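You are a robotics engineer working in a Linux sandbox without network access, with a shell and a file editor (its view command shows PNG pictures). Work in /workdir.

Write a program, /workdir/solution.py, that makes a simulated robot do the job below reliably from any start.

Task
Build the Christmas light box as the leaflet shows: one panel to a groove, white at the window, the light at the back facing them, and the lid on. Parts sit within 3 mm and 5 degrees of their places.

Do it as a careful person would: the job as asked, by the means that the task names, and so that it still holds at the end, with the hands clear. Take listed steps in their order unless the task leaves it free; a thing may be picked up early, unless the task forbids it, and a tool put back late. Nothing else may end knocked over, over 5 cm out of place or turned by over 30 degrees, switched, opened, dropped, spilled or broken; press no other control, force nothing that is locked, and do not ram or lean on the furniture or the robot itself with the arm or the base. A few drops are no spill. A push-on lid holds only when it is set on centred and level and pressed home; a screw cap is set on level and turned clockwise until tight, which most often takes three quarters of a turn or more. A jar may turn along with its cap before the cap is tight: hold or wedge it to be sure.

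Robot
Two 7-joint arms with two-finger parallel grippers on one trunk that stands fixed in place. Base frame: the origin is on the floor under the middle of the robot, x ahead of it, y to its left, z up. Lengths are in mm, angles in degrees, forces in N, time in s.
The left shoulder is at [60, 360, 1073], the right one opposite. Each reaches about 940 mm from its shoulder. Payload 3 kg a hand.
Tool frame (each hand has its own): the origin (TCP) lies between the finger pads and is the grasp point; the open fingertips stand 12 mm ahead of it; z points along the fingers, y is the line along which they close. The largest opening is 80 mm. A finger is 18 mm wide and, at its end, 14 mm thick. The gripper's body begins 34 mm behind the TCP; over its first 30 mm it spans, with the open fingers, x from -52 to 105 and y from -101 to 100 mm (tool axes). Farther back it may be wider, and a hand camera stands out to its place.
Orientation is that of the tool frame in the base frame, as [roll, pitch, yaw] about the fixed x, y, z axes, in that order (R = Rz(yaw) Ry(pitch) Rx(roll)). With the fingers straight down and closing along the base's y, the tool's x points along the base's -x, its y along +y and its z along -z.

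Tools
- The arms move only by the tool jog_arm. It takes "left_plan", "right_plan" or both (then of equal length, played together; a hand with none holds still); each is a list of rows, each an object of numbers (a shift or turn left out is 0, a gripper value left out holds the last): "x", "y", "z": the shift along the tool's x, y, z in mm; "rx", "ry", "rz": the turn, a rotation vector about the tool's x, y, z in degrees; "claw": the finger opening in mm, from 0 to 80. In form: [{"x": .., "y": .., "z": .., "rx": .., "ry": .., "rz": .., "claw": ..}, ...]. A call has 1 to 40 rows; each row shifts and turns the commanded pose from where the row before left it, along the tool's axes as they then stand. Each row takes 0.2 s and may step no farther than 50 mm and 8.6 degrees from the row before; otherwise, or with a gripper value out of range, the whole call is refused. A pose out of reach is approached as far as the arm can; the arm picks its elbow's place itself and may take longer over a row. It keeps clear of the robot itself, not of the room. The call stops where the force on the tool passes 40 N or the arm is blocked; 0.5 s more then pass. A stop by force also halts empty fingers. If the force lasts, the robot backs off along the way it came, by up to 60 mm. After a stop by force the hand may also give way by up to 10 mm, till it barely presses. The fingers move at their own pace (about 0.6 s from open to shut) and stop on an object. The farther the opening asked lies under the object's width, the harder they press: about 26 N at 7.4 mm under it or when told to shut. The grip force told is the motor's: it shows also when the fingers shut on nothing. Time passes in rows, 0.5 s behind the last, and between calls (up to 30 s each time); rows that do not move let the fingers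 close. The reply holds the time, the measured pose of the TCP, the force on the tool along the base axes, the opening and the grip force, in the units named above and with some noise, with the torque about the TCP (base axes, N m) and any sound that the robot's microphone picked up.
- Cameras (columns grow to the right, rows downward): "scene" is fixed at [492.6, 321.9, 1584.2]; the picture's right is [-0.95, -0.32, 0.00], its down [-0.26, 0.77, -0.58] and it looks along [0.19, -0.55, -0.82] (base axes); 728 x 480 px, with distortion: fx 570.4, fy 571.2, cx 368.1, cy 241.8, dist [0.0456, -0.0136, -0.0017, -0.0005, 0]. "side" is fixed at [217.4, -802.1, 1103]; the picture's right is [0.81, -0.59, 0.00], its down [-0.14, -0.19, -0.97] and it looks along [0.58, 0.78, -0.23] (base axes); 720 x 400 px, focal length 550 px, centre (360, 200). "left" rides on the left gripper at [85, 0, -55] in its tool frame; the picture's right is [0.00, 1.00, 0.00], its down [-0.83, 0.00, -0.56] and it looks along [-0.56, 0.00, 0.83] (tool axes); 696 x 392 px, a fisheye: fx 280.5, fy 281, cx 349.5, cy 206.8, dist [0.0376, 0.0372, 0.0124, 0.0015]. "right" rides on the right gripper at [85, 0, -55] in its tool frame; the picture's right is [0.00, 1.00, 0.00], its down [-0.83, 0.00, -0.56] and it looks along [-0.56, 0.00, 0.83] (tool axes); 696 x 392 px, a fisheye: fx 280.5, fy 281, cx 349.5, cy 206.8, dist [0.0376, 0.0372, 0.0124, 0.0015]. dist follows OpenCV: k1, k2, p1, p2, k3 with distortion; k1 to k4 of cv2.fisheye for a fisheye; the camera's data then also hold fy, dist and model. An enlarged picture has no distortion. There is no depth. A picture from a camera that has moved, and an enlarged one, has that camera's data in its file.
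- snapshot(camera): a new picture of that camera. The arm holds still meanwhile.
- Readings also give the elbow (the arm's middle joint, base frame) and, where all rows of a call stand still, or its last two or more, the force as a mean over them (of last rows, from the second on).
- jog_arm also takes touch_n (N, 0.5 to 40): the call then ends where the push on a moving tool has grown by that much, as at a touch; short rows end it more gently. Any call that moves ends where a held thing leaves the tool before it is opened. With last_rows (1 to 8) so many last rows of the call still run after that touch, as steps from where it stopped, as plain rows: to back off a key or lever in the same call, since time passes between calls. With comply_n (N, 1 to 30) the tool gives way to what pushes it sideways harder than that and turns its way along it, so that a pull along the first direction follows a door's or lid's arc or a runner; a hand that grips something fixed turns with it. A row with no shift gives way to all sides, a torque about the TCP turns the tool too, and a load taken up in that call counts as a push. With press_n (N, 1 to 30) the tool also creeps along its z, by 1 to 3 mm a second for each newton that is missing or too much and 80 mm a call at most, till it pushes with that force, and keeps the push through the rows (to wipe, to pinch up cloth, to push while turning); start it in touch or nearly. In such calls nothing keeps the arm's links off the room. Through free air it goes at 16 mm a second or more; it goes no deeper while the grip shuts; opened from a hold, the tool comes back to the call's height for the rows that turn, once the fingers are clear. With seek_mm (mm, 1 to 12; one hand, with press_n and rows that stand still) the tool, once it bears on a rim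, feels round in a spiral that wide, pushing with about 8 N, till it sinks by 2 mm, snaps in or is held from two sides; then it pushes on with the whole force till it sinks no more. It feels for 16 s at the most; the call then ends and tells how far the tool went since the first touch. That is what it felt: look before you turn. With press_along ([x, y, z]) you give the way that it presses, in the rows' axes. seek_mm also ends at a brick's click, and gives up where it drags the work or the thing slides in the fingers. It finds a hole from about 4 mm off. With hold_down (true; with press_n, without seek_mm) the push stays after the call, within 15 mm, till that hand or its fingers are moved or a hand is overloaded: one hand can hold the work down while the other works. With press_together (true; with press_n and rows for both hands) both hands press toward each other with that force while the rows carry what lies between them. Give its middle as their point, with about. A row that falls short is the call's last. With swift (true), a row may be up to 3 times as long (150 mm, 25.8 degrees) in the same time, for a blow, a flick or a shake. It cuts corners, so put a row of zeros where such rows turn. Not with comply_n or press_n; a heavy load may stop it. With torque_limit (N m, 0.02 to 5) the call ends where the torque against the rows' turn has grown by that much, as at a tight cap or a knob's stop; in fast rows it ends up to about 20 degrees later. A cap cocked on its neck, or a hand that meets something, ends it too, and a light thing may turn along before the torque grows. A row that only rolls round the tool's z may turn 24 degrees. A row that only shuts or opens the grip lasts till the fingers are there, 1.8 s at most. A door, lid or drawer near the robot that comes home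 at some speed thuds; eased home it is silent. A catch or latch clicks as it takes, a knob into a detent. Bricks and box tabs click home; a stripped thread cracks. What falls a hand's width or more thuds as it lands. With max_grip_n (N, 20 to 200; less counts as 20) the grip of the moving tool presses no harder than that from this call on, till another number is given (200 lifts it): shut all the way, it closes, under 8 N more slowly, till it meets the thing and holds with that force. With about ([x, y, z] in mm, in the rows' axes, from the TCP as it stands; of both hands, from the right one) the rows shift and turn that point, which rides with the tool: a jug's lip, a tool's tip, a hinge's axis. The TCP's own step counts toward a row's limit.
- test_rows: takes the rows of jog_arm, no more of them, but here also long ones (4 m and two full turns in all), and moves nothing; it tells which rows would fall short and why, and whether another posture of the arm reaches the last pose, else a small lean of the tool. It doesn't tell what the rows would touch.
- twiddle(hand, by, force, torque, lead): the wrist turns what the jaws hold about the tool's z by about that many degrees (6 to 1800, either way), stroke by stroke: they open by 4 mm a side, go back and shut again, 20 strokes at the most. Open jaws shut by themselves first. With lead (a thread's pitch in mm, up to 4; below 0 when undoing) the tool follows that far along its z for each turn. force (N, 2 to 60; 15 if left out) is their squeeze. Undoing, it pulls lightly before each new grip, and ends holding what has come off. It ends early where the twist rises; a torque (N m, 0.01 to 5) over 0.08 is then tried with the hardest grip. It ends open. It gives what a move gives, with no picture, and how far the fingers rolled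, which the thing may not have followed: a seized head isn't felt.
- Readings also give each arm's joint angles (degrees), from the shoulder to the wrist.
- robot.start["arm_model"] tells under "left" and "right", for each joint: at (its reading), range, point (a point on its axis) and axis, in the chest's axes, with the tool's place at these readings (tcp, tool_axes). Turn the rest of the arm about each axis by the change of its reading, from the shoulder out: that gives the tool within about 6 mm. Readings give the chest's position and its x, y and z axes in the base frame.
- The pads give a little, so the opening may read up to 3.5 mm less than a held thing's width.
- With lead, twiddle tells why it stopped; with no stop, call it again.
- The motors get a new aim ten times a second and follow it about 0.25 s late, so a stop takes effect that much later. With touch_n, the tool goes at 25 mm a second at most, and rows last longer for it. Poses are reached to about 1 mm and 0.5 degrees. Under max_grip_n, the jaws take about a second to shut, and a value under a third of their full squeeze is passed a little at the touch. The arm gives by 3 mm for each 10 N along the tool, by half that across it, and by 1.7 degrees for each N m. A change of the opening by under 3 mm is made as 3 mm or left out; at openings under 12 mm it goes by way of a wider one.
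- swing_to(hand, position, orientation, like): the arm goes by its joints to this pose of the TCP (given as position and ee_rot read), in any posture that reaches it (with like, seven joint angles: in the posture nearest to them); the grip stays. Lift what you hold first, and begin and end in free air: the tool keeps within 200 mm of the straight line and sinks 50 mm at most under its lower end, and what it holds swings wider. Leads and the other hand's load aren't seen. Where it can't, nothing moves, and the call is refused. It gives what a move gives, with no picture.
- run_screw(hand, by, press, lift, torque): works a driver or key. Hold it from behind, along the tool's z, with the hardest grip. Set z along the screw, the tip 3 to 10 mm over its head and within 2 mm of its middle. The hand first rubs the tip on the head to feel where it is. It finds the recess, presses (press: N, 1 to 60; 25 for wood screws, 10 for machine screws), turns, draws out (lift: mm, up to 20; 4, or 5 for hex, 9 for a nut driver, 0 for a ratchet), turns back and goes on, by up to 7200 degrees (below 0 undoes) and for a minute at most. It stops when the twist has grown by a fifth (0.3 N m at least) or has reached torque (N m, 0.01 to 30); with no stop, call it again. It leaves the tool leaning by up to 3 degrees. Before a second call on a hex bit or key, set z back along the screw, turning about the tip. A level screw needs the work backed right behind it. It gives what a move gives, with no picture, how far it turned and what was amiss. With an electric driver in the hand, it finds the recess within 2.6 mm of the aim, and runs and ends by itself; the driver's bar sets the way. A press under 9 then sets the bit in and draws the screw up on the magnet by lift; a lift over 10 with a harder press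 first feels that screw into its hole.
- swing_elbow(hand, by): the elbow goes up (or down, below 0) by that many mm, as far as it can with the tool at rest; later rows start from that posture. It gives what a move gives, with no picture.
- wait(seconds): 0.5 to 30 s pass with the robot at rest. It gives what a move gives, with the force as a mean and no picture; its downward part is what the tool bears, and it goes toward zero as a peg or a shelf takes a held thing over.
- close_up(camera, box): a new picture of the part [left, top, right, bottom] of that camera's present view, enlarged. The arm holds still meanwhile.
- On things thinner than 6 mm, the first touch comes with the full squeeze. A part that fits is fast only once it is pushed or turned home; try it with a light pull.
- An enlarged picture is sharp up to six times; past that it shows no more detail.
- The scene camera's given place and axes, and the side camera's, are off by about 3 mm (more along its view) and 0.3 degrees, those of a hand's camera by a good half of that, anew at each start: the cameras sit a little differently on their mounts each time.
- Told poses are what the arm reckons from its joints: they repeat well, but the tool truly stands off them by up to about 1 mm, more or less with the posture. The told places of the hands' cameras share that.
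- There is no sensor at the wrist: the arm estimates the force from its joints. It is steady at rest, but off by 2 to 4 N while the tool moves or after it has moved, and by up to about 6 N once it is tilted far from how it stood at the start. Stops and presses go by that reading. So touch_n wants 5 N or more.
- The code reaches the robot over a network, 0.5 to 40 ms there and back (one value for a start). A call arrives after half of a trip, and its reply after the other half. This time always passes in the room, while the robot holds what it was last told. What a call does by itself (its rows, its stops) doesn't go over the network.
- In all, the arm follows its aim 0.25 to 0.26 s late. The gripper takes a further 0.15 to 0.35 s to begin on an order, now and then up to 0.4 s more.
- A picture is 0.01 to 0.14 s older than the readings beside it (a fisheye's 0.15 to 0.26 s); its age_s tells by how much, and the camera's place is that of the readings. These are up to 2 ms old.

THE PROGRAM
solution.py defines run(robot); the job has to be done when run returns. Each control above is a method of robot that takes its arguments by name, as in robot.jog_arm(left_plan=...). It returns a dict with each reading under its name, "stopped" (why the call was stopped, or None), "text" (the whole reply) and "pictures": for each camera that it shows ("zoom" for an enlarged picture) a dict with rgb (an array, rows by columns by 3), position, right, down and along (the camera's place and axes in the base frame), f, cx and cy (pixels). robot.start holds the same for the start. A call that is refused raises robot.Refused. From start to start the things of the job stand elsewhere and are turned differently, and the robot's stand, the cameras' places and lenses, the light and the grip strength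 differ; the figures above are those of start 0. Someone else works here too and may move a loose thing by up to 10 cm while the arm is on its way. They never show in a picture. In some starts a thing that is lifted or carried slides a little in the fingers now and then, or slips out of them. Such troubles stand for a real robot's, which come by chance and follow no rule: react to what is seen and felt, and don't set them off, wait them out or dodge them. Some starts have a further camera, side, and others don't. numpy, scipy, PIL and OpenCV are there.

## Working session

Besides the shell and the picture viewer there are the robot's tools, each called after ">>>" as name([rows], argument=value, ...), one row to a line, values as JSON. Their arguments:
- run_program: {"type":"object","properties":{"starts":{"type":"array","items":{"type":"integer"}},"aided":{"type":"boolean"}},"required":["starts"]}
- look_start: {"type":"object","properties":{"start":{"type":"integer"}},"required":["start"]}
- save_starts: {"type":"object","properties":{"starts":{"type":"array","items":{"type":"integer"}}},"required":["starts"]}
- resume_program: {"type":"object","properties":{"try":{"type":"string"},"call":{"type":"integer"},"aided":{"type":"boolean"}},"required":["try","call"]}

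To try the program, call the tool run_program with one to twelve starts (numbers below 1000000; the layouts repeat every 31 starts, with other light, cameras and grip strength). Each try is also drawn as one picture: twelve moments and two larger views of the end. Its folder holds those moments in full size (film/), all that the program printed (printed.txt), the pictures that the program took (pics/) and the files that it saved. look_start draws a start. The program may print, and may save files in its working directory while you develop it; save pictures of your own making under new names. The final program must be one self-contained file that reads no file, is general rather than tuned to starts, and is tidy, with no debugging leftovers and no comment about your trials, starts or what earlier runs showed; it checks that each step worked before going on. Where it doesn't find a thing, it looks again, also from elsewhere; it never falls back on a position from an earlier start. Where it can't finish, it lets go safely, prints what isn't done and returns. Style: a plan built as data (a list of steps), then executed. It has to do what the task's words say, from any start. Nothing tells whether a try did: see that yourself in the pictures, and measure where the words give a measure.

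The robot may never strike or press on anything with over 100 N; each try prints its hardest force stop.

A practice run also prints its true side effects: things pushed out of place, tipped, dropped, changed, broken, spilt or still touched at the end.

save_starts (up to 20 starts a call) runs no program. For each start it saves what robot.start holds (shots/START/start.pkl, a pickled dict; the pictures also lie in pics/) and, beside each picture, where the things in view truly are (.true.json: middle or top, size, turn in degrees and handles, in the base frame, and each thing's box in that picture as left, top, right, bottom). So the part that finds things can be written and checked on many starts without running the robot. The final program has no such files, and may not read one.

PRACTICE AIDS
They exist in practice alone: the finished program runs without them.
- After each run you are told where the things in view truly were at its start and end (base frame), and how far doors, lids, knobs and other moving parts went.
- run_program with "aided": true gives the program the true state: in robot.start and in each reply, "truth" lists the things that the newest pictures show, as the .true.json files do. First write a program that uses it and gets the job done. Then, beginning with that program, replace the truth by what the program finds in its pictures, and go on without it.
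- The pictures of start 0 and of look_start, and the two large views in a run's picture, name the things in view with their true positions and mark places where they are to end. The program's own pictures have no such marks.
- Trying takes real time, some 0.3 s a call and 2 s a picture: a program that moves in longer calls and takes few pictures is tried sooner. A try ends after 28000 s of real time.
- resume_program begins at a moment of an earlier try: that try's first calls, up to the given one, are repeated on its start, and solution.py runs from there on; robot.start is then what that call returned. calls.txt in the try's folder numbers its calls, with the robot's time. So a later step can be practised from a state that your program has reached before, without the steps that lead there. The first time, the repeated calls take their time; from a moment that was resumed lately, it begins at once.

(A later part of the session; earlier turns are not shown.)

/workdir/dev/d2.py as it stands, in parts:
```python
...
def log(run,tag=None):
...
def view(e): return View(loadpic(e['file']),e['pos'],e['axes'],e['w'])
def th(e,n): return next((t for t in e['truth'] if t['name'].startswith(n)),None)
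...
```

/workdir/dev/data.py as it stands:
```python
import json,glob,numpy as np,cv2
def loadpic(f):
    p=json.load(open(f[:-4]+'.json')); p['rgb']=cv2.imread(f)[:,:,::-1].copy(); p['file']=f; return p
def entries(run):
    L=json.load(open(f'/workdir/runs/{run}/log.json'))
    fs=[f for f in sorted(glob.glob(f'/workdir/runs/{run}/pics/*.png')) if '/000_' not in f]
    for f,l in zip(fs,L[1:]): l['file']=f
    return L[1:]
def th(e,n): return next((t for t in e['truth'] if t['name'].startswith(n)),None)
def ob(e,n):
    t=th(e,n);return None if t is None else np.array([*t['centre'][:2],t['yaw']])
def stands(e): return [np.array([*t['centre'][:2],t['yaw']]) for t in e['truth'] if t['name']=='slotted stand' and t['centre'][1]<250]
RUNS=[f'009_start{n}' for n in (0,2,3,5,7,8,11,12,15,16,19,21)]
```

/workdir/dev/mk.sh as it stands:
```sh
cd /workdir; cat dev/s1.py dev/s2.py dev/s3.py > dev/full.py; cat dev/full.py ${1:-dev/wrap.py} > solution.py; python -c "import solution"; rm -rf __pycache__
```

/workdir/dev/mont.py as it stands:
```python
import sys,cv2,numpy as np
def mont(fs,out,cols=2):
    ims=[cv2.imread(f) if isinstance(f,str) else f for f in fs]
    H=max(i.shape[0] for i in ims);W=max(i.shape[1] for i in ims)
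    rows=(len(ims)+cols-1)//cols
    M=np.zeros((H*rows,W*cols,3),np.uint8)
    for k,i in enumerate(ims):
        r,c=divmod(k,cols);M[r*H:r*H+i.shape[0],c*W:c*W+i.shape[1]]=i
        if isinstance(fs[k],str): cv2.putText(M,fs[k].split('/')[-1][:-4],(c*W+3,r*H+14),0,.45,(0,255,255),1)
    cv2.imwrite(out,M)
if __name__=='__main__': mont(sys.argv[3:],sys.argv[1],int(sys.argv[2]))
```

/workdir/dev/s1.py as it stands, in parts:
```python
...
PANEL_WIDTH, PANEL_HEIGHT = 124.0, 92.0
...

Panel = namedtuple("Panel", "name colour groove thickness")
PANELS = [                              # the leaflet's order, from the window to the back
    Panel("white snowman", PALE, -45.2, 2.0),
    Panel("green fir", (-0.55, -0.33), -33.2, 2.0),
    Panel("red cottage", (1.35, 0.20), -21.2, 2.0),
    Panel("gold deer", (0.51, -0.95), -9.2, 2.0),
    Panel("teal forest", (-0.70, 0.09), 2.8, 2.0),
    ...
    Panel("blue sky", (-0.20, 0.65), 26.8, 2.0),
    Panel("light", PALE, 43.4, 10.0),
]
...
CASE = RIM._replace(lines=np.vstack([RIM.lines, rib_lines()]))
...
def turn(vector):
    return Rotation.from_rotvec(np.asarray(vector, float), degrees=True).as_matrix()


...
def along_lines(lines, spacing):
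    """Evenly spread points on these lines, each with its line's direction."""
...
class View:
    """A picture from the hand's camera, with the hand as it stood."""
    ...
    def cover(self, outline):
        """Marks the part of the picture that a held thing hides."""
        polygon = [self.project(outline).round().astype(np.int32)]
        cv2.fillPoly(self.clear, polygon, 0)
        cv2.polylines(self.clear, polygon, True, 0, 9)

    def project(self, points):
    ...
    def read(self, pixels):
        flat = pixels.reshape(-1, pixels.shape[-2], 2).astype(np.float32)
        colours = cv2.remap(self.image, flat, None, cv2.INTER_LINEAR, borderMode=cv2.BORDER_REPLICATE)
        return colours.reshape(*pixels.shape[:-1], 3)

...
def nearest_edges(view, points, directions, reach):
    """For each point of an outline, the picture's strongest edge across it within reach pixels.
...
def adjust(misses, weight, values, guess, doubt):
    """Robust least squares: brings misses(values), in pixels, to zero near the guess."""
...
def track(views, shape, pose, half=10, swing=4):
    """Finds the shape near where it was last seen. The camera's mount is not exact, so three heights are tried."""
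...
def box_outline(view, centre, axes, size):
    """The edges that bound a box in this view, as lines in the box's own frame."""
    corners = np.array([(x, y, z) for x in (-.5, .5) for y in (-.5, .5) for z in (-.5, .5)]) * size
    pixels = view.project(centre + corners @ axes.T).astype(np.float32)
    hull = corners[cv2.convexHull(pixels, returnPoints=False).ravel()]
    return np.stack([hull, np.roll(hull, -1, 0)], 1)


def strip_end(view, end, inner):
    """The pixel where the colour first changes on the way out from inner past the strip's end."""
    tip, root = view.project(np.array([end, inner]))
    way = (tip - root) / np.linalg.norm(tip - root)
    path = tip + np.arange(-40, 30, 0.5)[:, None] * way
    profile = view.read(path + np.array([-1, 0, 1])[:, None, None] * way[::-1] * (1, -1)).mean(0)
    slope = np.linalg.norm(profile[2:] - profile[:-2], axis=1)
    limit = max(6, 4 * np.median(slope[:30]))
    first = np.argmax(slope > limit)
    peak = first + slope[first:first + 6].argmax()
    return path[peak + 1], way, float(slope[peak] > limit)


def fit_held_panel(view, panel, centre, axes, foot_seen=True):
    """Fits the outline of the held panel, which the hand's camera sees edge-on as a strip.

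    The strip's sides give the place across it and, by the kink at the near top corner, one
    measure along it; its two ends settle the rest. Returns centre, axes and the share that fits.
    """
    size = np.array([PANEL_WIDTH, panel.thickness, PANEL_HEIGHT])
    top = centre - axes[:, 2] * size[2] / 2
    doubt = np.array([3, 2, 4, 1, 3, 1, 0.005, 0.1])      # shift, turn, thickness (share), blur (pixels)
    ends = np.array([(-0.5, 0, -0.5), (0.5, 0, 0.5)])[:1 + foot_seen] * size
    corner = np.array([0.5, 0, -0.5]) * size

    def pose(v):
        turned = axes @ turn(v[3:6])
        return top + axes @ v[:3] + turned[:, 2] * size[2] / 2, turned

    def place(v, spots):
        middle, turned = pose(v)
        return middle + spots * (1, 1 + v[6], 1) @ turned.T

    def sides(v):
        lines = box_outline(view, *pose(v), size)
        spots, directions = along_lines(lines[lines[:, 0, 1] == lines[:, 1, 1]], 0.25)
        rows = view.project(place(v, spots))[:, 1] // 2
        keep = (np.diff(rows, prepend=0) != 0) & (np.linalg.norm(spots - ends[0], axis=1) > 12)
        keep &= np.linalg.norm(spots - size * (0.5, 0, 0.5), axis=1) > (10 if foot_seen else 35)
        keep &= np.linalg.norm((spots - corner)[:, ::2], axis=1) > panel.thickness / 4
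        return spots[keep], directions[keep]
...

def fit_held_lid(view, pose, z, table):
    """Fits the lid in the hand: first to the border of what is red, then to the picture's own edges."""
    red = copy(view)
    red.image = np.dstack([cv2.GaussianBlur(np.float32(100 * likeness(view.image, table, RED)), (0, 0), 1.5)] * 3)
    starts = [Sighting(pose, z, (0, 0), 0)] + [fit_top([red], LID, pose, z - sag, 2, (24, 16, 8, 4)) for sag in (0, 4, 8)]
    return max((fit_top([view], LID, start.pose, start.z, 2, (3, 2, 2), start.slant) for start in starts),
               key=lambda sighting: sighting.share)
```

View /workdir/w/a.png

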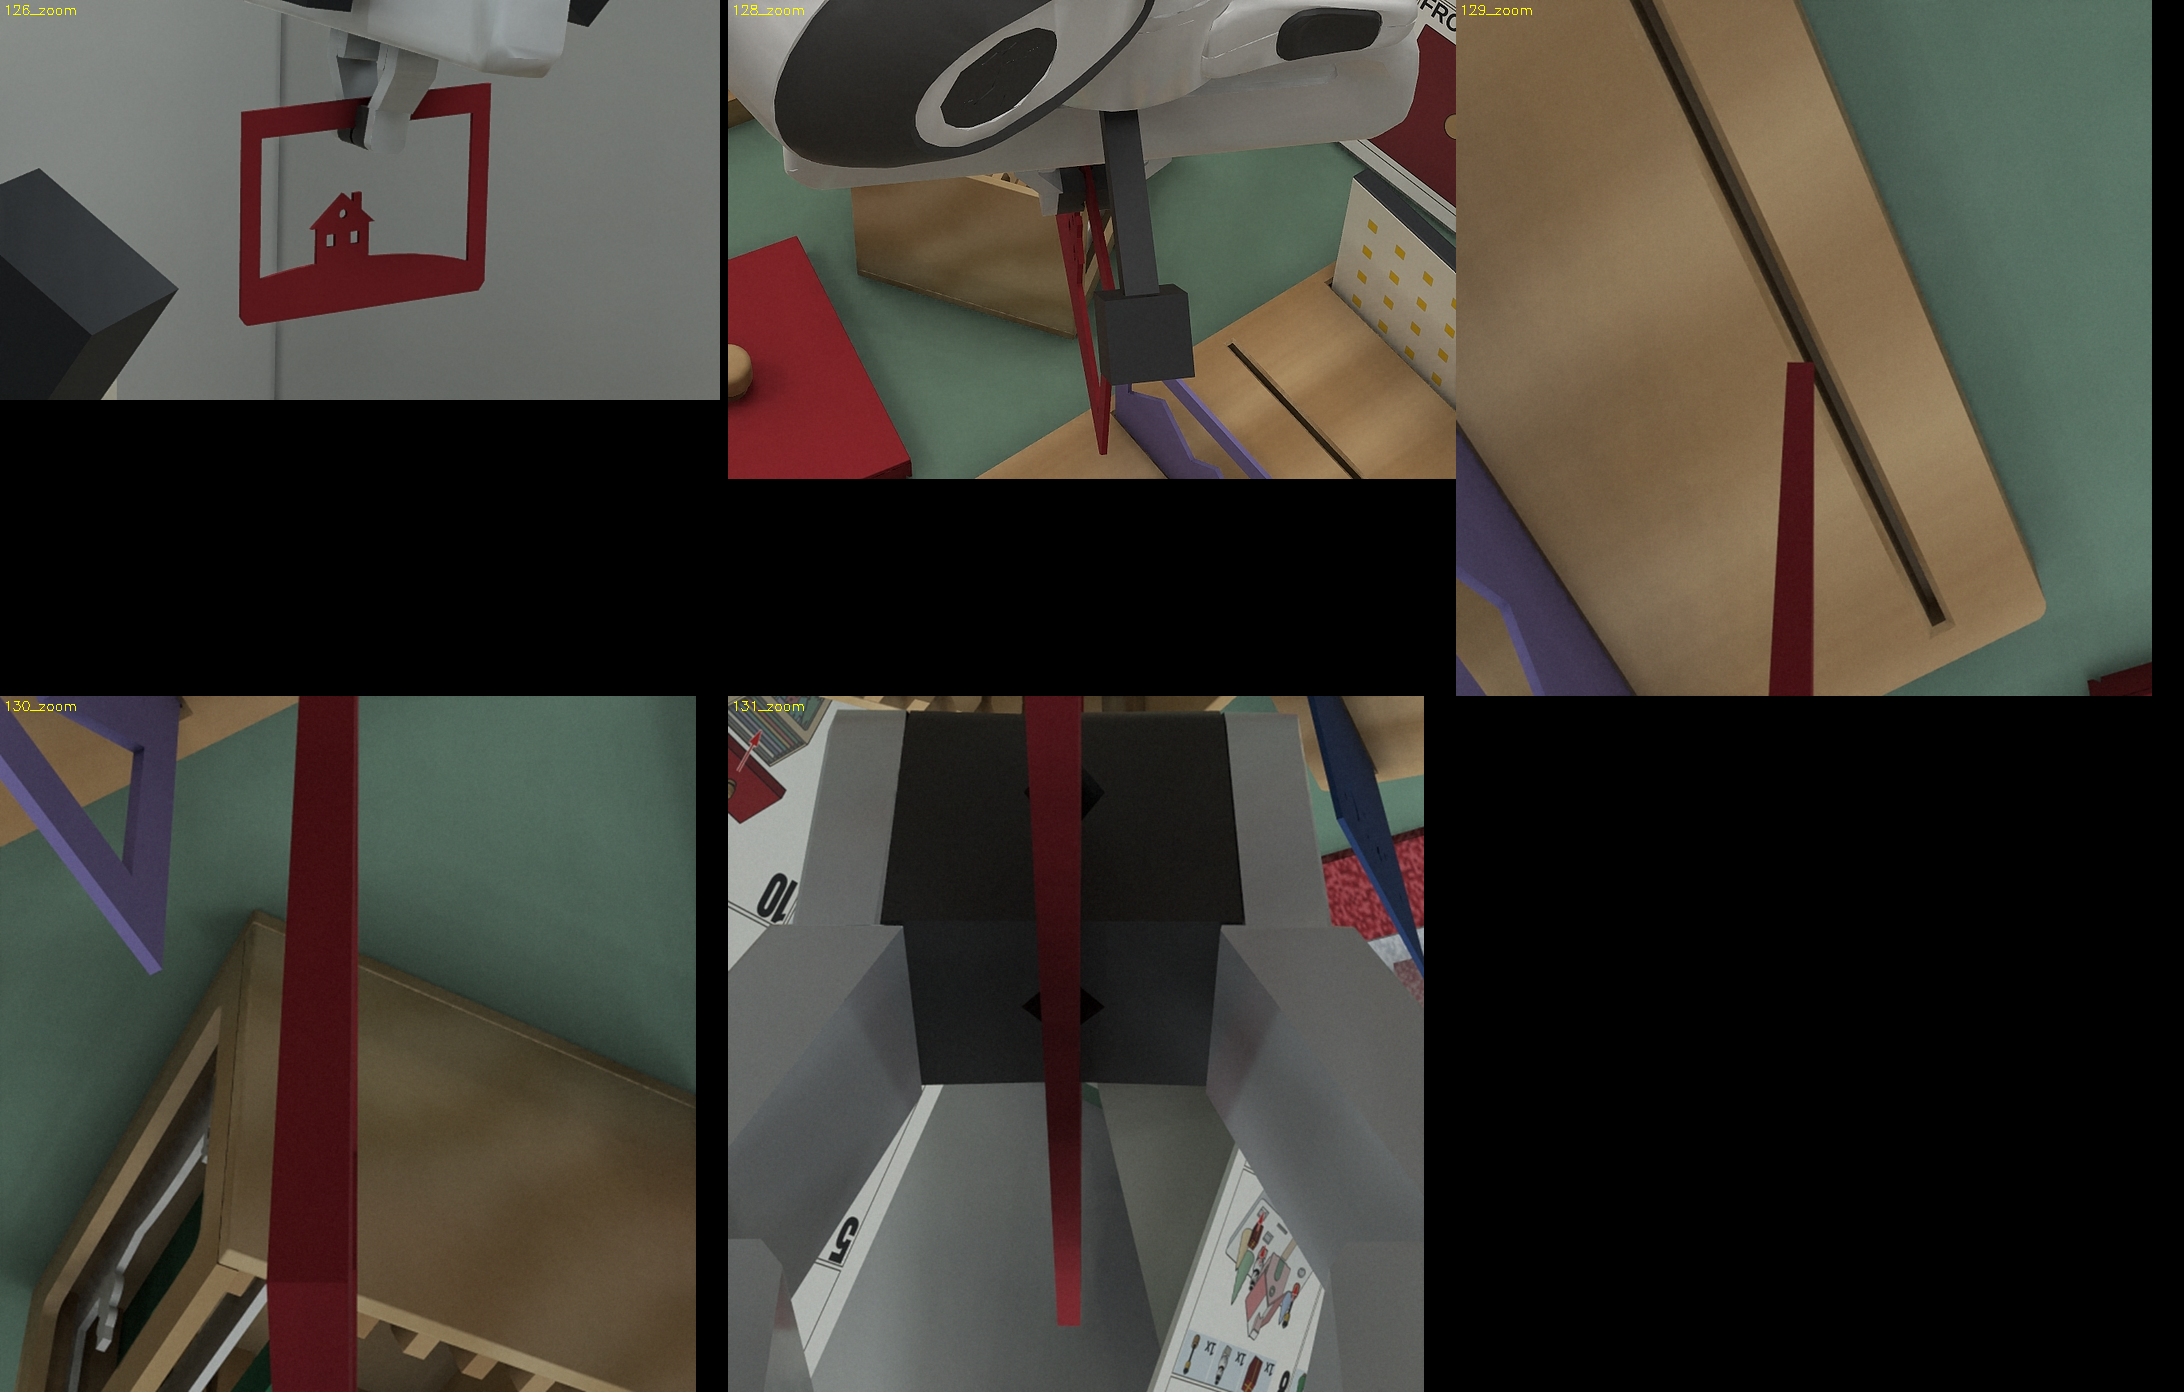

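```bash
cd /workdir; python - <<'E'
s=open('dev/s1.py').read()
a=s.index('def strip_end(');b=s.index('def fit_held_lid')
s=s[:a]+'''def strip_end(view, end, inner):
    """The first sharp change of colour on the way out from inner past the strip's end.

    Returns its pixel, the way's direction and whether there is one.
    """
    tip, root = view.project(np.array([end, inner]))
    way = (tip - root) / np.linalg.norm(tip - root)
    path = tip + np.arange(-55, 35, 0.5)[:, None] * way
    profile = view.read(path + np.array([-1, 0, 1])[:, None, None] * way[::-1] * (1, -1)).mean(0)
    slope = profile[2:] - profile[:-2]
    sharp = np.linalg.norm(slope[5:-5] - (slope[:-10] + slope[10:]) / 2, axis=1)      # shading changes softly
    limit = max(4.5, 4.5 * np.median(sharp[:50]))
    first = np.argmax(sharp > limit)
    peak = first + sharp[first:first + 9].argmax()
    return path[peak + 6], way, sharp[peak] > limit


def fit_held_panel(view, panel, top, axes, start):
    """Fits the outline of the held panel, which the hand's camera sees edge-on as a strip.

    top and axes are the middle of its top edge and its axes as it was gripped; start is how far
    it has slid and turned since, as last seen. The strip's sides give its place across, and the
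    strip's ends, the far top corner and the near foot, how it lies between the pads.
    Returns the slide and turn now, and the share of the sides that fits.
    """
    size = np.array([PANEL_WIDTH, panel.thickness, PANEL_HEIGHT])
    doubt = np.array([1, 2, 4, 1, 2, 1, 0.03, 0.3])      # shift, turn, thickness (share), blur (pixels)
    ends = np.array([(-0.5, 0, -0.5), (0.5, 0, 0.5 - panel.chamfer / PANEL_HEIGHT)]) * size
    corner = np.array([0.5, 0, -0.5]) * size

    def pose(v):
        turned = axes @ turn(v[3:6])
        return top + axes @ v[:3] + turned[:, 2] * size[2] / 2, turned

    def place(v, spots):
        middle, turned = pose(v)
        return middle + spots * (1, 1 + v[6], 1) @ turned.T

    def sides(v):
        lines = box_outline(view, *pose(v), size)
        spots, directions = along_lines(lines[lines[:, 0, 1] == lines[:, 1, 1]], 0.25)
        rows = view.project(place(v, spots))[:, 1] // 2
        keep = (np.diff(rows, prepend=0) != 0) & (np.linalg.norm(spots[:, None] - ends, axis=2).min(1) > 12)
        return spots[keep], directions[keep]

    def contrast(v):
        pixels = view.project(place(v, sides(v)[0]))
        return np.minimum(np.linalg.norm(view.read(pixels + (1, 0)) - view.read(pixels - (1, 0)), axis=1), 25).mean()

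    values = max((np.array([start[0], y, start[2] + z, lean, start[4], 0, 0, 0]) for y in np.arange(-3.6, 3.7, 0.2)
                  for z in (-3, 0, 3, 7) for lean in (-0.5, 0, 0.5)), key=contrast)
    values[2] = start[2]
    for reach in (5, 4, 3, 2, 2):
        spots, directions = sides(values)
        pixels, normals, weight = nearest_edges(view, place(values, spots), directions @ pose(values)[1].T, reach)
        tips = [strip_end(view, *place(values, np.array([end, corner]))) for end in ends]

        def misses(v):
            beside = ((view.project(place(v, spots)) - pixels) * normals).sum(1)
            beyond = [(pixel - tip[0]) @ tip[1] for pixel, tip in zip(view.project(place(v, ends)), tips)]
            return np.append(beside + v[7] * np.sign(normals[:, 0] * spots[:, 1]), np.divide(beyond, 20))

        trust = [400 * (tip[2] and reach < 5) for tip in tips]
        values = adjust(misses, np.append(0.1 * weight, trust), values, np.zeros(8), doubt)
    view.cover(place(values, box_outline(view, *pose(values), size)[:, 0]))
    return values[:6], np.mean(weight * (np.abs(misses(values)[:len(spots)]) < 1))


'''+s[b:]
s=s.replace('Panel = namedtuple("Panel", "name colour groove thickness")','Panel = namedtuple("Panel", "name colour groove thickness chamfer", defaults=[2.0, 4.0])')
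s=s.replace(', 2.0),\n','),\n').replace('43.4, 10.0)','43.4, 10.0, 1.0)')
open('dev/s1.py','w').write(s)
E
sh dev/mk.sh; cat > dev/t9.py <<'E'
from d2 import *
import data
def test(tag,v,pn,e,case):
    Q=v.axes@turn([0,10,0]);top=v.position-Q[:,2]*9
    val,sh=fit_held_panel(v,pn,top,Q,np.zeros(6))
    q=Q@turn(val[3:]);c=top+Q@val[:3]+46*q[:,2]
    co=np.array([*case['centre'][:2],case['yaw']]);s=track([v],CASE,co+[2,-2,1]);t=th(e,pn.name)
    rel=Q.T@((c-[*s.pose[:2],s.z])-(np.array(t['centre'])-[*co[:2],838]))
    print(tag,pn.name[:5].ljust(5),val,'%.2f'%sh,'rel',rel,'tilt %.1f'%np.degrees(np.arccos(-q[2,2])),t['tilt'])
for r in data.RUNS:
    for e in data.entries(r):
        if e['tag'].split()[0]=='hover':
            x=e['r'];v=View(loadpic(e['file']),np.array(x['right_position']),Rotation.from_euler('xyz',x['right_ee_rot'],degrees=True).as_matrix(),x['right_width'])
            test(r[9:],v,next(p for p in PANELS if p.name[:3]==e['tag'][6:9]),e,th(e,'light box case'))
for r in('010_start31','010_start37'):
    for e in log(r,'held')[::2]:
        if e['foot']: test(r[9:]+' %d'%e['call'],view(e),next(p for p in PANELS if p.name==e['name']),e,th(e,'light box case'))
E
python dev/t9.py
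```

```text
0 white [ 2.6 -1.3 -2.8  0.1  0.4 -0.2] 0.95 rel [-0.  -0.4 -1.2] tilt 3.7 4
0 gold  [ 3.5 -1.  -6.6  0.   4.9 -0.1] 0.79 rel [ 4.8 -0.2 -5.5] tilt 0.9 4
0 green [ 1.2 -1.1 -1.   0.1 -0.4 -0.1] 0.98 rel [-3.2  0.5  0.9] tilt 4.6 4
2 gold  [ 3.8  2.  -1.7 -0.   2.9 -0.3] 0.81 rel [ 6.4 -0.1 -3.7] tilt 1.1 4
2 green [-0.1  2.1  1.4  0.2 -0.4 -0.2] 0.82 rel [-0.5  0.6 -1.3] tilt 4.2 4
2 teal  [-0.   2.5  1.1  0.1 -0.1 -0.2] 0.86 rel [ 0.1 -0.5  0.1] tilt 4.0 4
3 green [ 1.6 -0.9 -1.1 -0.   0.3 -0.2] 0.93 rel [-0.6  0.1  0.3] tilt 3.6 4
3 teal  [ 1.5 -0.8 -1.2 -0.   0.6 -0.1] 0.95 rel [-0.7  0.4 -0.3] tilt 3.6 4
3 light [ 1.4 -1.1 -1.4  0.   0.1 -0. ] 0.99 rel [  -7.8  -45.2 -108.3] tilt 3.9 0
7 green [ 0.8 -0.7 -1.  -0.2  0.1  0.1] 0.93 rel [-0.4  0.3  0.2] tilt 3.9 4
7 teal  [-0.  -1.  -1.9 -0.2  0.   0.2] 0.98 rel [ 0.1 -0.4 -0.3] tilt 3.9 4
7 light [ 0.2 -0.8 -0.7 -0.3 -0.   0.2] 0.97 rel [  -8.5  -44.6 -108.9] tilt 4.0 0
8 green [ 0.4  1.5 -2.9 -0.1 -0.   0.1] 0.84 rel [-0.8  0.6  0.4] tilt 3.9 4
8 teal  [-0.9  1.8 -3.3 -0.1 -0.2  0.2] 0.83 rel [-0.4  1.2  1. ] tilt 3.9 4
8 red c [ 1.5  1.7 -2.7 -0.1 -0.   0.1] 0.86 rel [-1.9 -0.  -0.1] tilt 3.9 4
11 light [ 6.2 -1.5 -4.4  0.3  1.8  0.3] 0.70 rel [  -1.5  -42.1 -112.2] tilt 2.3 0
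12 green [ 1.6 -0.7 -1.8  0.   0.3 -0. ] 0.94 rel [-1.1  0.  -0.2] tilt 3.9 4
12 teal  [ 2.  -1.  -2.8  0.   0.5 -0. ] 0.97 rel [-0.1  0.1 -0.4] tilt 3.6 4
12 light [ 2.4 -0.9 -1.4  0.1  0.1  0.1] 0.98 rel [  -6.8  -43.4 -109.5] tilt 3.9 0
15 green [ 1.4  0.8 -0.  -0.3  0.5 -0. ] 0.95 rel [-1.8  0.  -0.7] tilt 3.5 4
15 red c [ 1.5  0.5 -0.3 -0.4  0.2 -0.1] 1.00 rel [-1.1 -0.5 -0.7] tilt 3.6 4
15 white [ 0.7  0.4  0.1 -0.3  0.2 -0.1] 1.00 rel [ 0.3  0.2 -0.6] tilt 3.8 4
16 teal  [ 0.1 -1.1  1.4 -0.2 -0.4  0. ] 0.98 rel [ 0.1 -0.1  0.3] tilt 4.5 4
16 red c [ 0.6 -0.8  1.2 -0.2 -0.   0.1] 0.98 rel [0.1 0.1 0.9] tilt 3.8 4
16 white [ 0.  -1.1  0.8 -0.2 -0.2  0.1] 0.97 rel [-0.1 -0.7 -0.7] tilt 4.0 4
21 light [-0.9 -0.1 -1.5 -0.1  0.2 -0.1] 0.97 rel [  -7.5  -43.3 -108.6] tilt 4.1 0
21 red c [-1.9 -0.3  1.  -0.1  0.5 -0. ] 1.00 rel [-0.7  0.9  3.1] tilt 3.2 4
21 purpl [-1.2  0.1 16.9  0.1 -2.4 -0.2] 0.59 rel [-3.7  0.1 17.3] tilt 6.3 4
31 33 white [ 1.2 -1.5 -0.8 -0.2  0.  -0. ] 0.86 rel [ 0.2  0.3 -0.2] tilt 4.7 5
31 52 white [ 1.5 -1.3 -0.9 -0.1  0.5  0. ] 0.85 rel [-0.3  0.5 -0.5] tilt 5.7 6
31 71 white [ 1.4 -1.6 -0.8 -0.1  0.7  0. ] 0.86 rel [ 0.2 -0.1  0.7] tilt 6.8 7
31 75 white [ 1.6 -1.4 -1.1 -0.2  0.9  0. ] 0.85 rel [-0.5  0.6  0. ] tilt 6.9 7
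31 94 white [-2.2 -2.3  7.7 -0.5  2.2  0.2] 0.93 rel [-2.7 -0.2  8.6] tilt 4.8 7
37 51 white [ 0.6 -2.  -1.8 -0.2 -0.2  0.1] 0.95 rel [ 0.2 -0.5 -0.4] tilt 4.7 5
37 70 white [ 3.1 -1.7 -8.2  0.1  1.8  0.2] 0.59 rel [ 7.3 -0.4 -5.7] tilt 2.3 8
37 88 green [ 0.6 -2.  -1.5 -0.3 -0.8  0.1] 0.91 rel [ 0.2 -0.3 -0.1] tilt 4.0 3
37 102 red c [-0.5 -1.5 -1.3 -0.2 -0.2  0.2] 1.00 rel [ 0.4 -0.6 -0.6] tilt 4.4 4
37 106 red c [-0.6 -2.1 -0.9 -0.3 -0.2  0.2] 1.00 rel [-0.2 -0.6  0.5] tilt 2.5 2
37 110 red c [-0.4 -2.2 -1.2 -0.3 -0.3  0.1] 0.99 rel [ 1.3  0.4 -0. ] tilt 1.9 2
37 135 red c [-0.5 -2.   0.3 -0.4 -1.6  0. ] 0.93 rel [ 0.5 -0.5  1.6] tilt 5.6 4
37 139 red c [-0.1 -2.1  0.6 -0.4 -1.8  0.1] 0.89 rel [1.  0.4 2.1] tilt 5.7 4
37 157 gold  [-0.7 -1.9 -0.7 -0.3 -0.7  0.2] 1.00 rel [-0.6 -0.7  0.6] tilt 4.7 4
37 171 teal  [-1.  -1.5 -1.6 -0.3 -0.6  0.2] 0.99 rel [0.1 0.5 0.3] tilt 5.0 5
37 175 teal  [-0.6 -2.  -1.1 -0.3 -1.1  0.1] 0.98 rel [-0.1  0.6  0.5] tilt 4.5 4
37 189 purpl [-0.7 -1.8 -0.8 -0.3 -0.4  0.2] 0.98 rel [ 0.7 -0.6  0.5] tilt 5.4 5
37 193 purpl [-0.4 -1.9 -1.2 -0.2 -0.6  0.2] 0.95 rel [0.1 0.  0.3] tilt 4.4 4
37 207 blue  [-0.8 -1.8 -1.6 -0.3 -0.4  0.2] 0.96 rel [-0.1  0.2 -0.6] tilt 4.9 5
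37 225 light [-0.3 -1.8 -1.8 -0.2  0.   0.2] 0.87 rel [  -5.7  -44.3 -107.6] tilt 4.4 0
```

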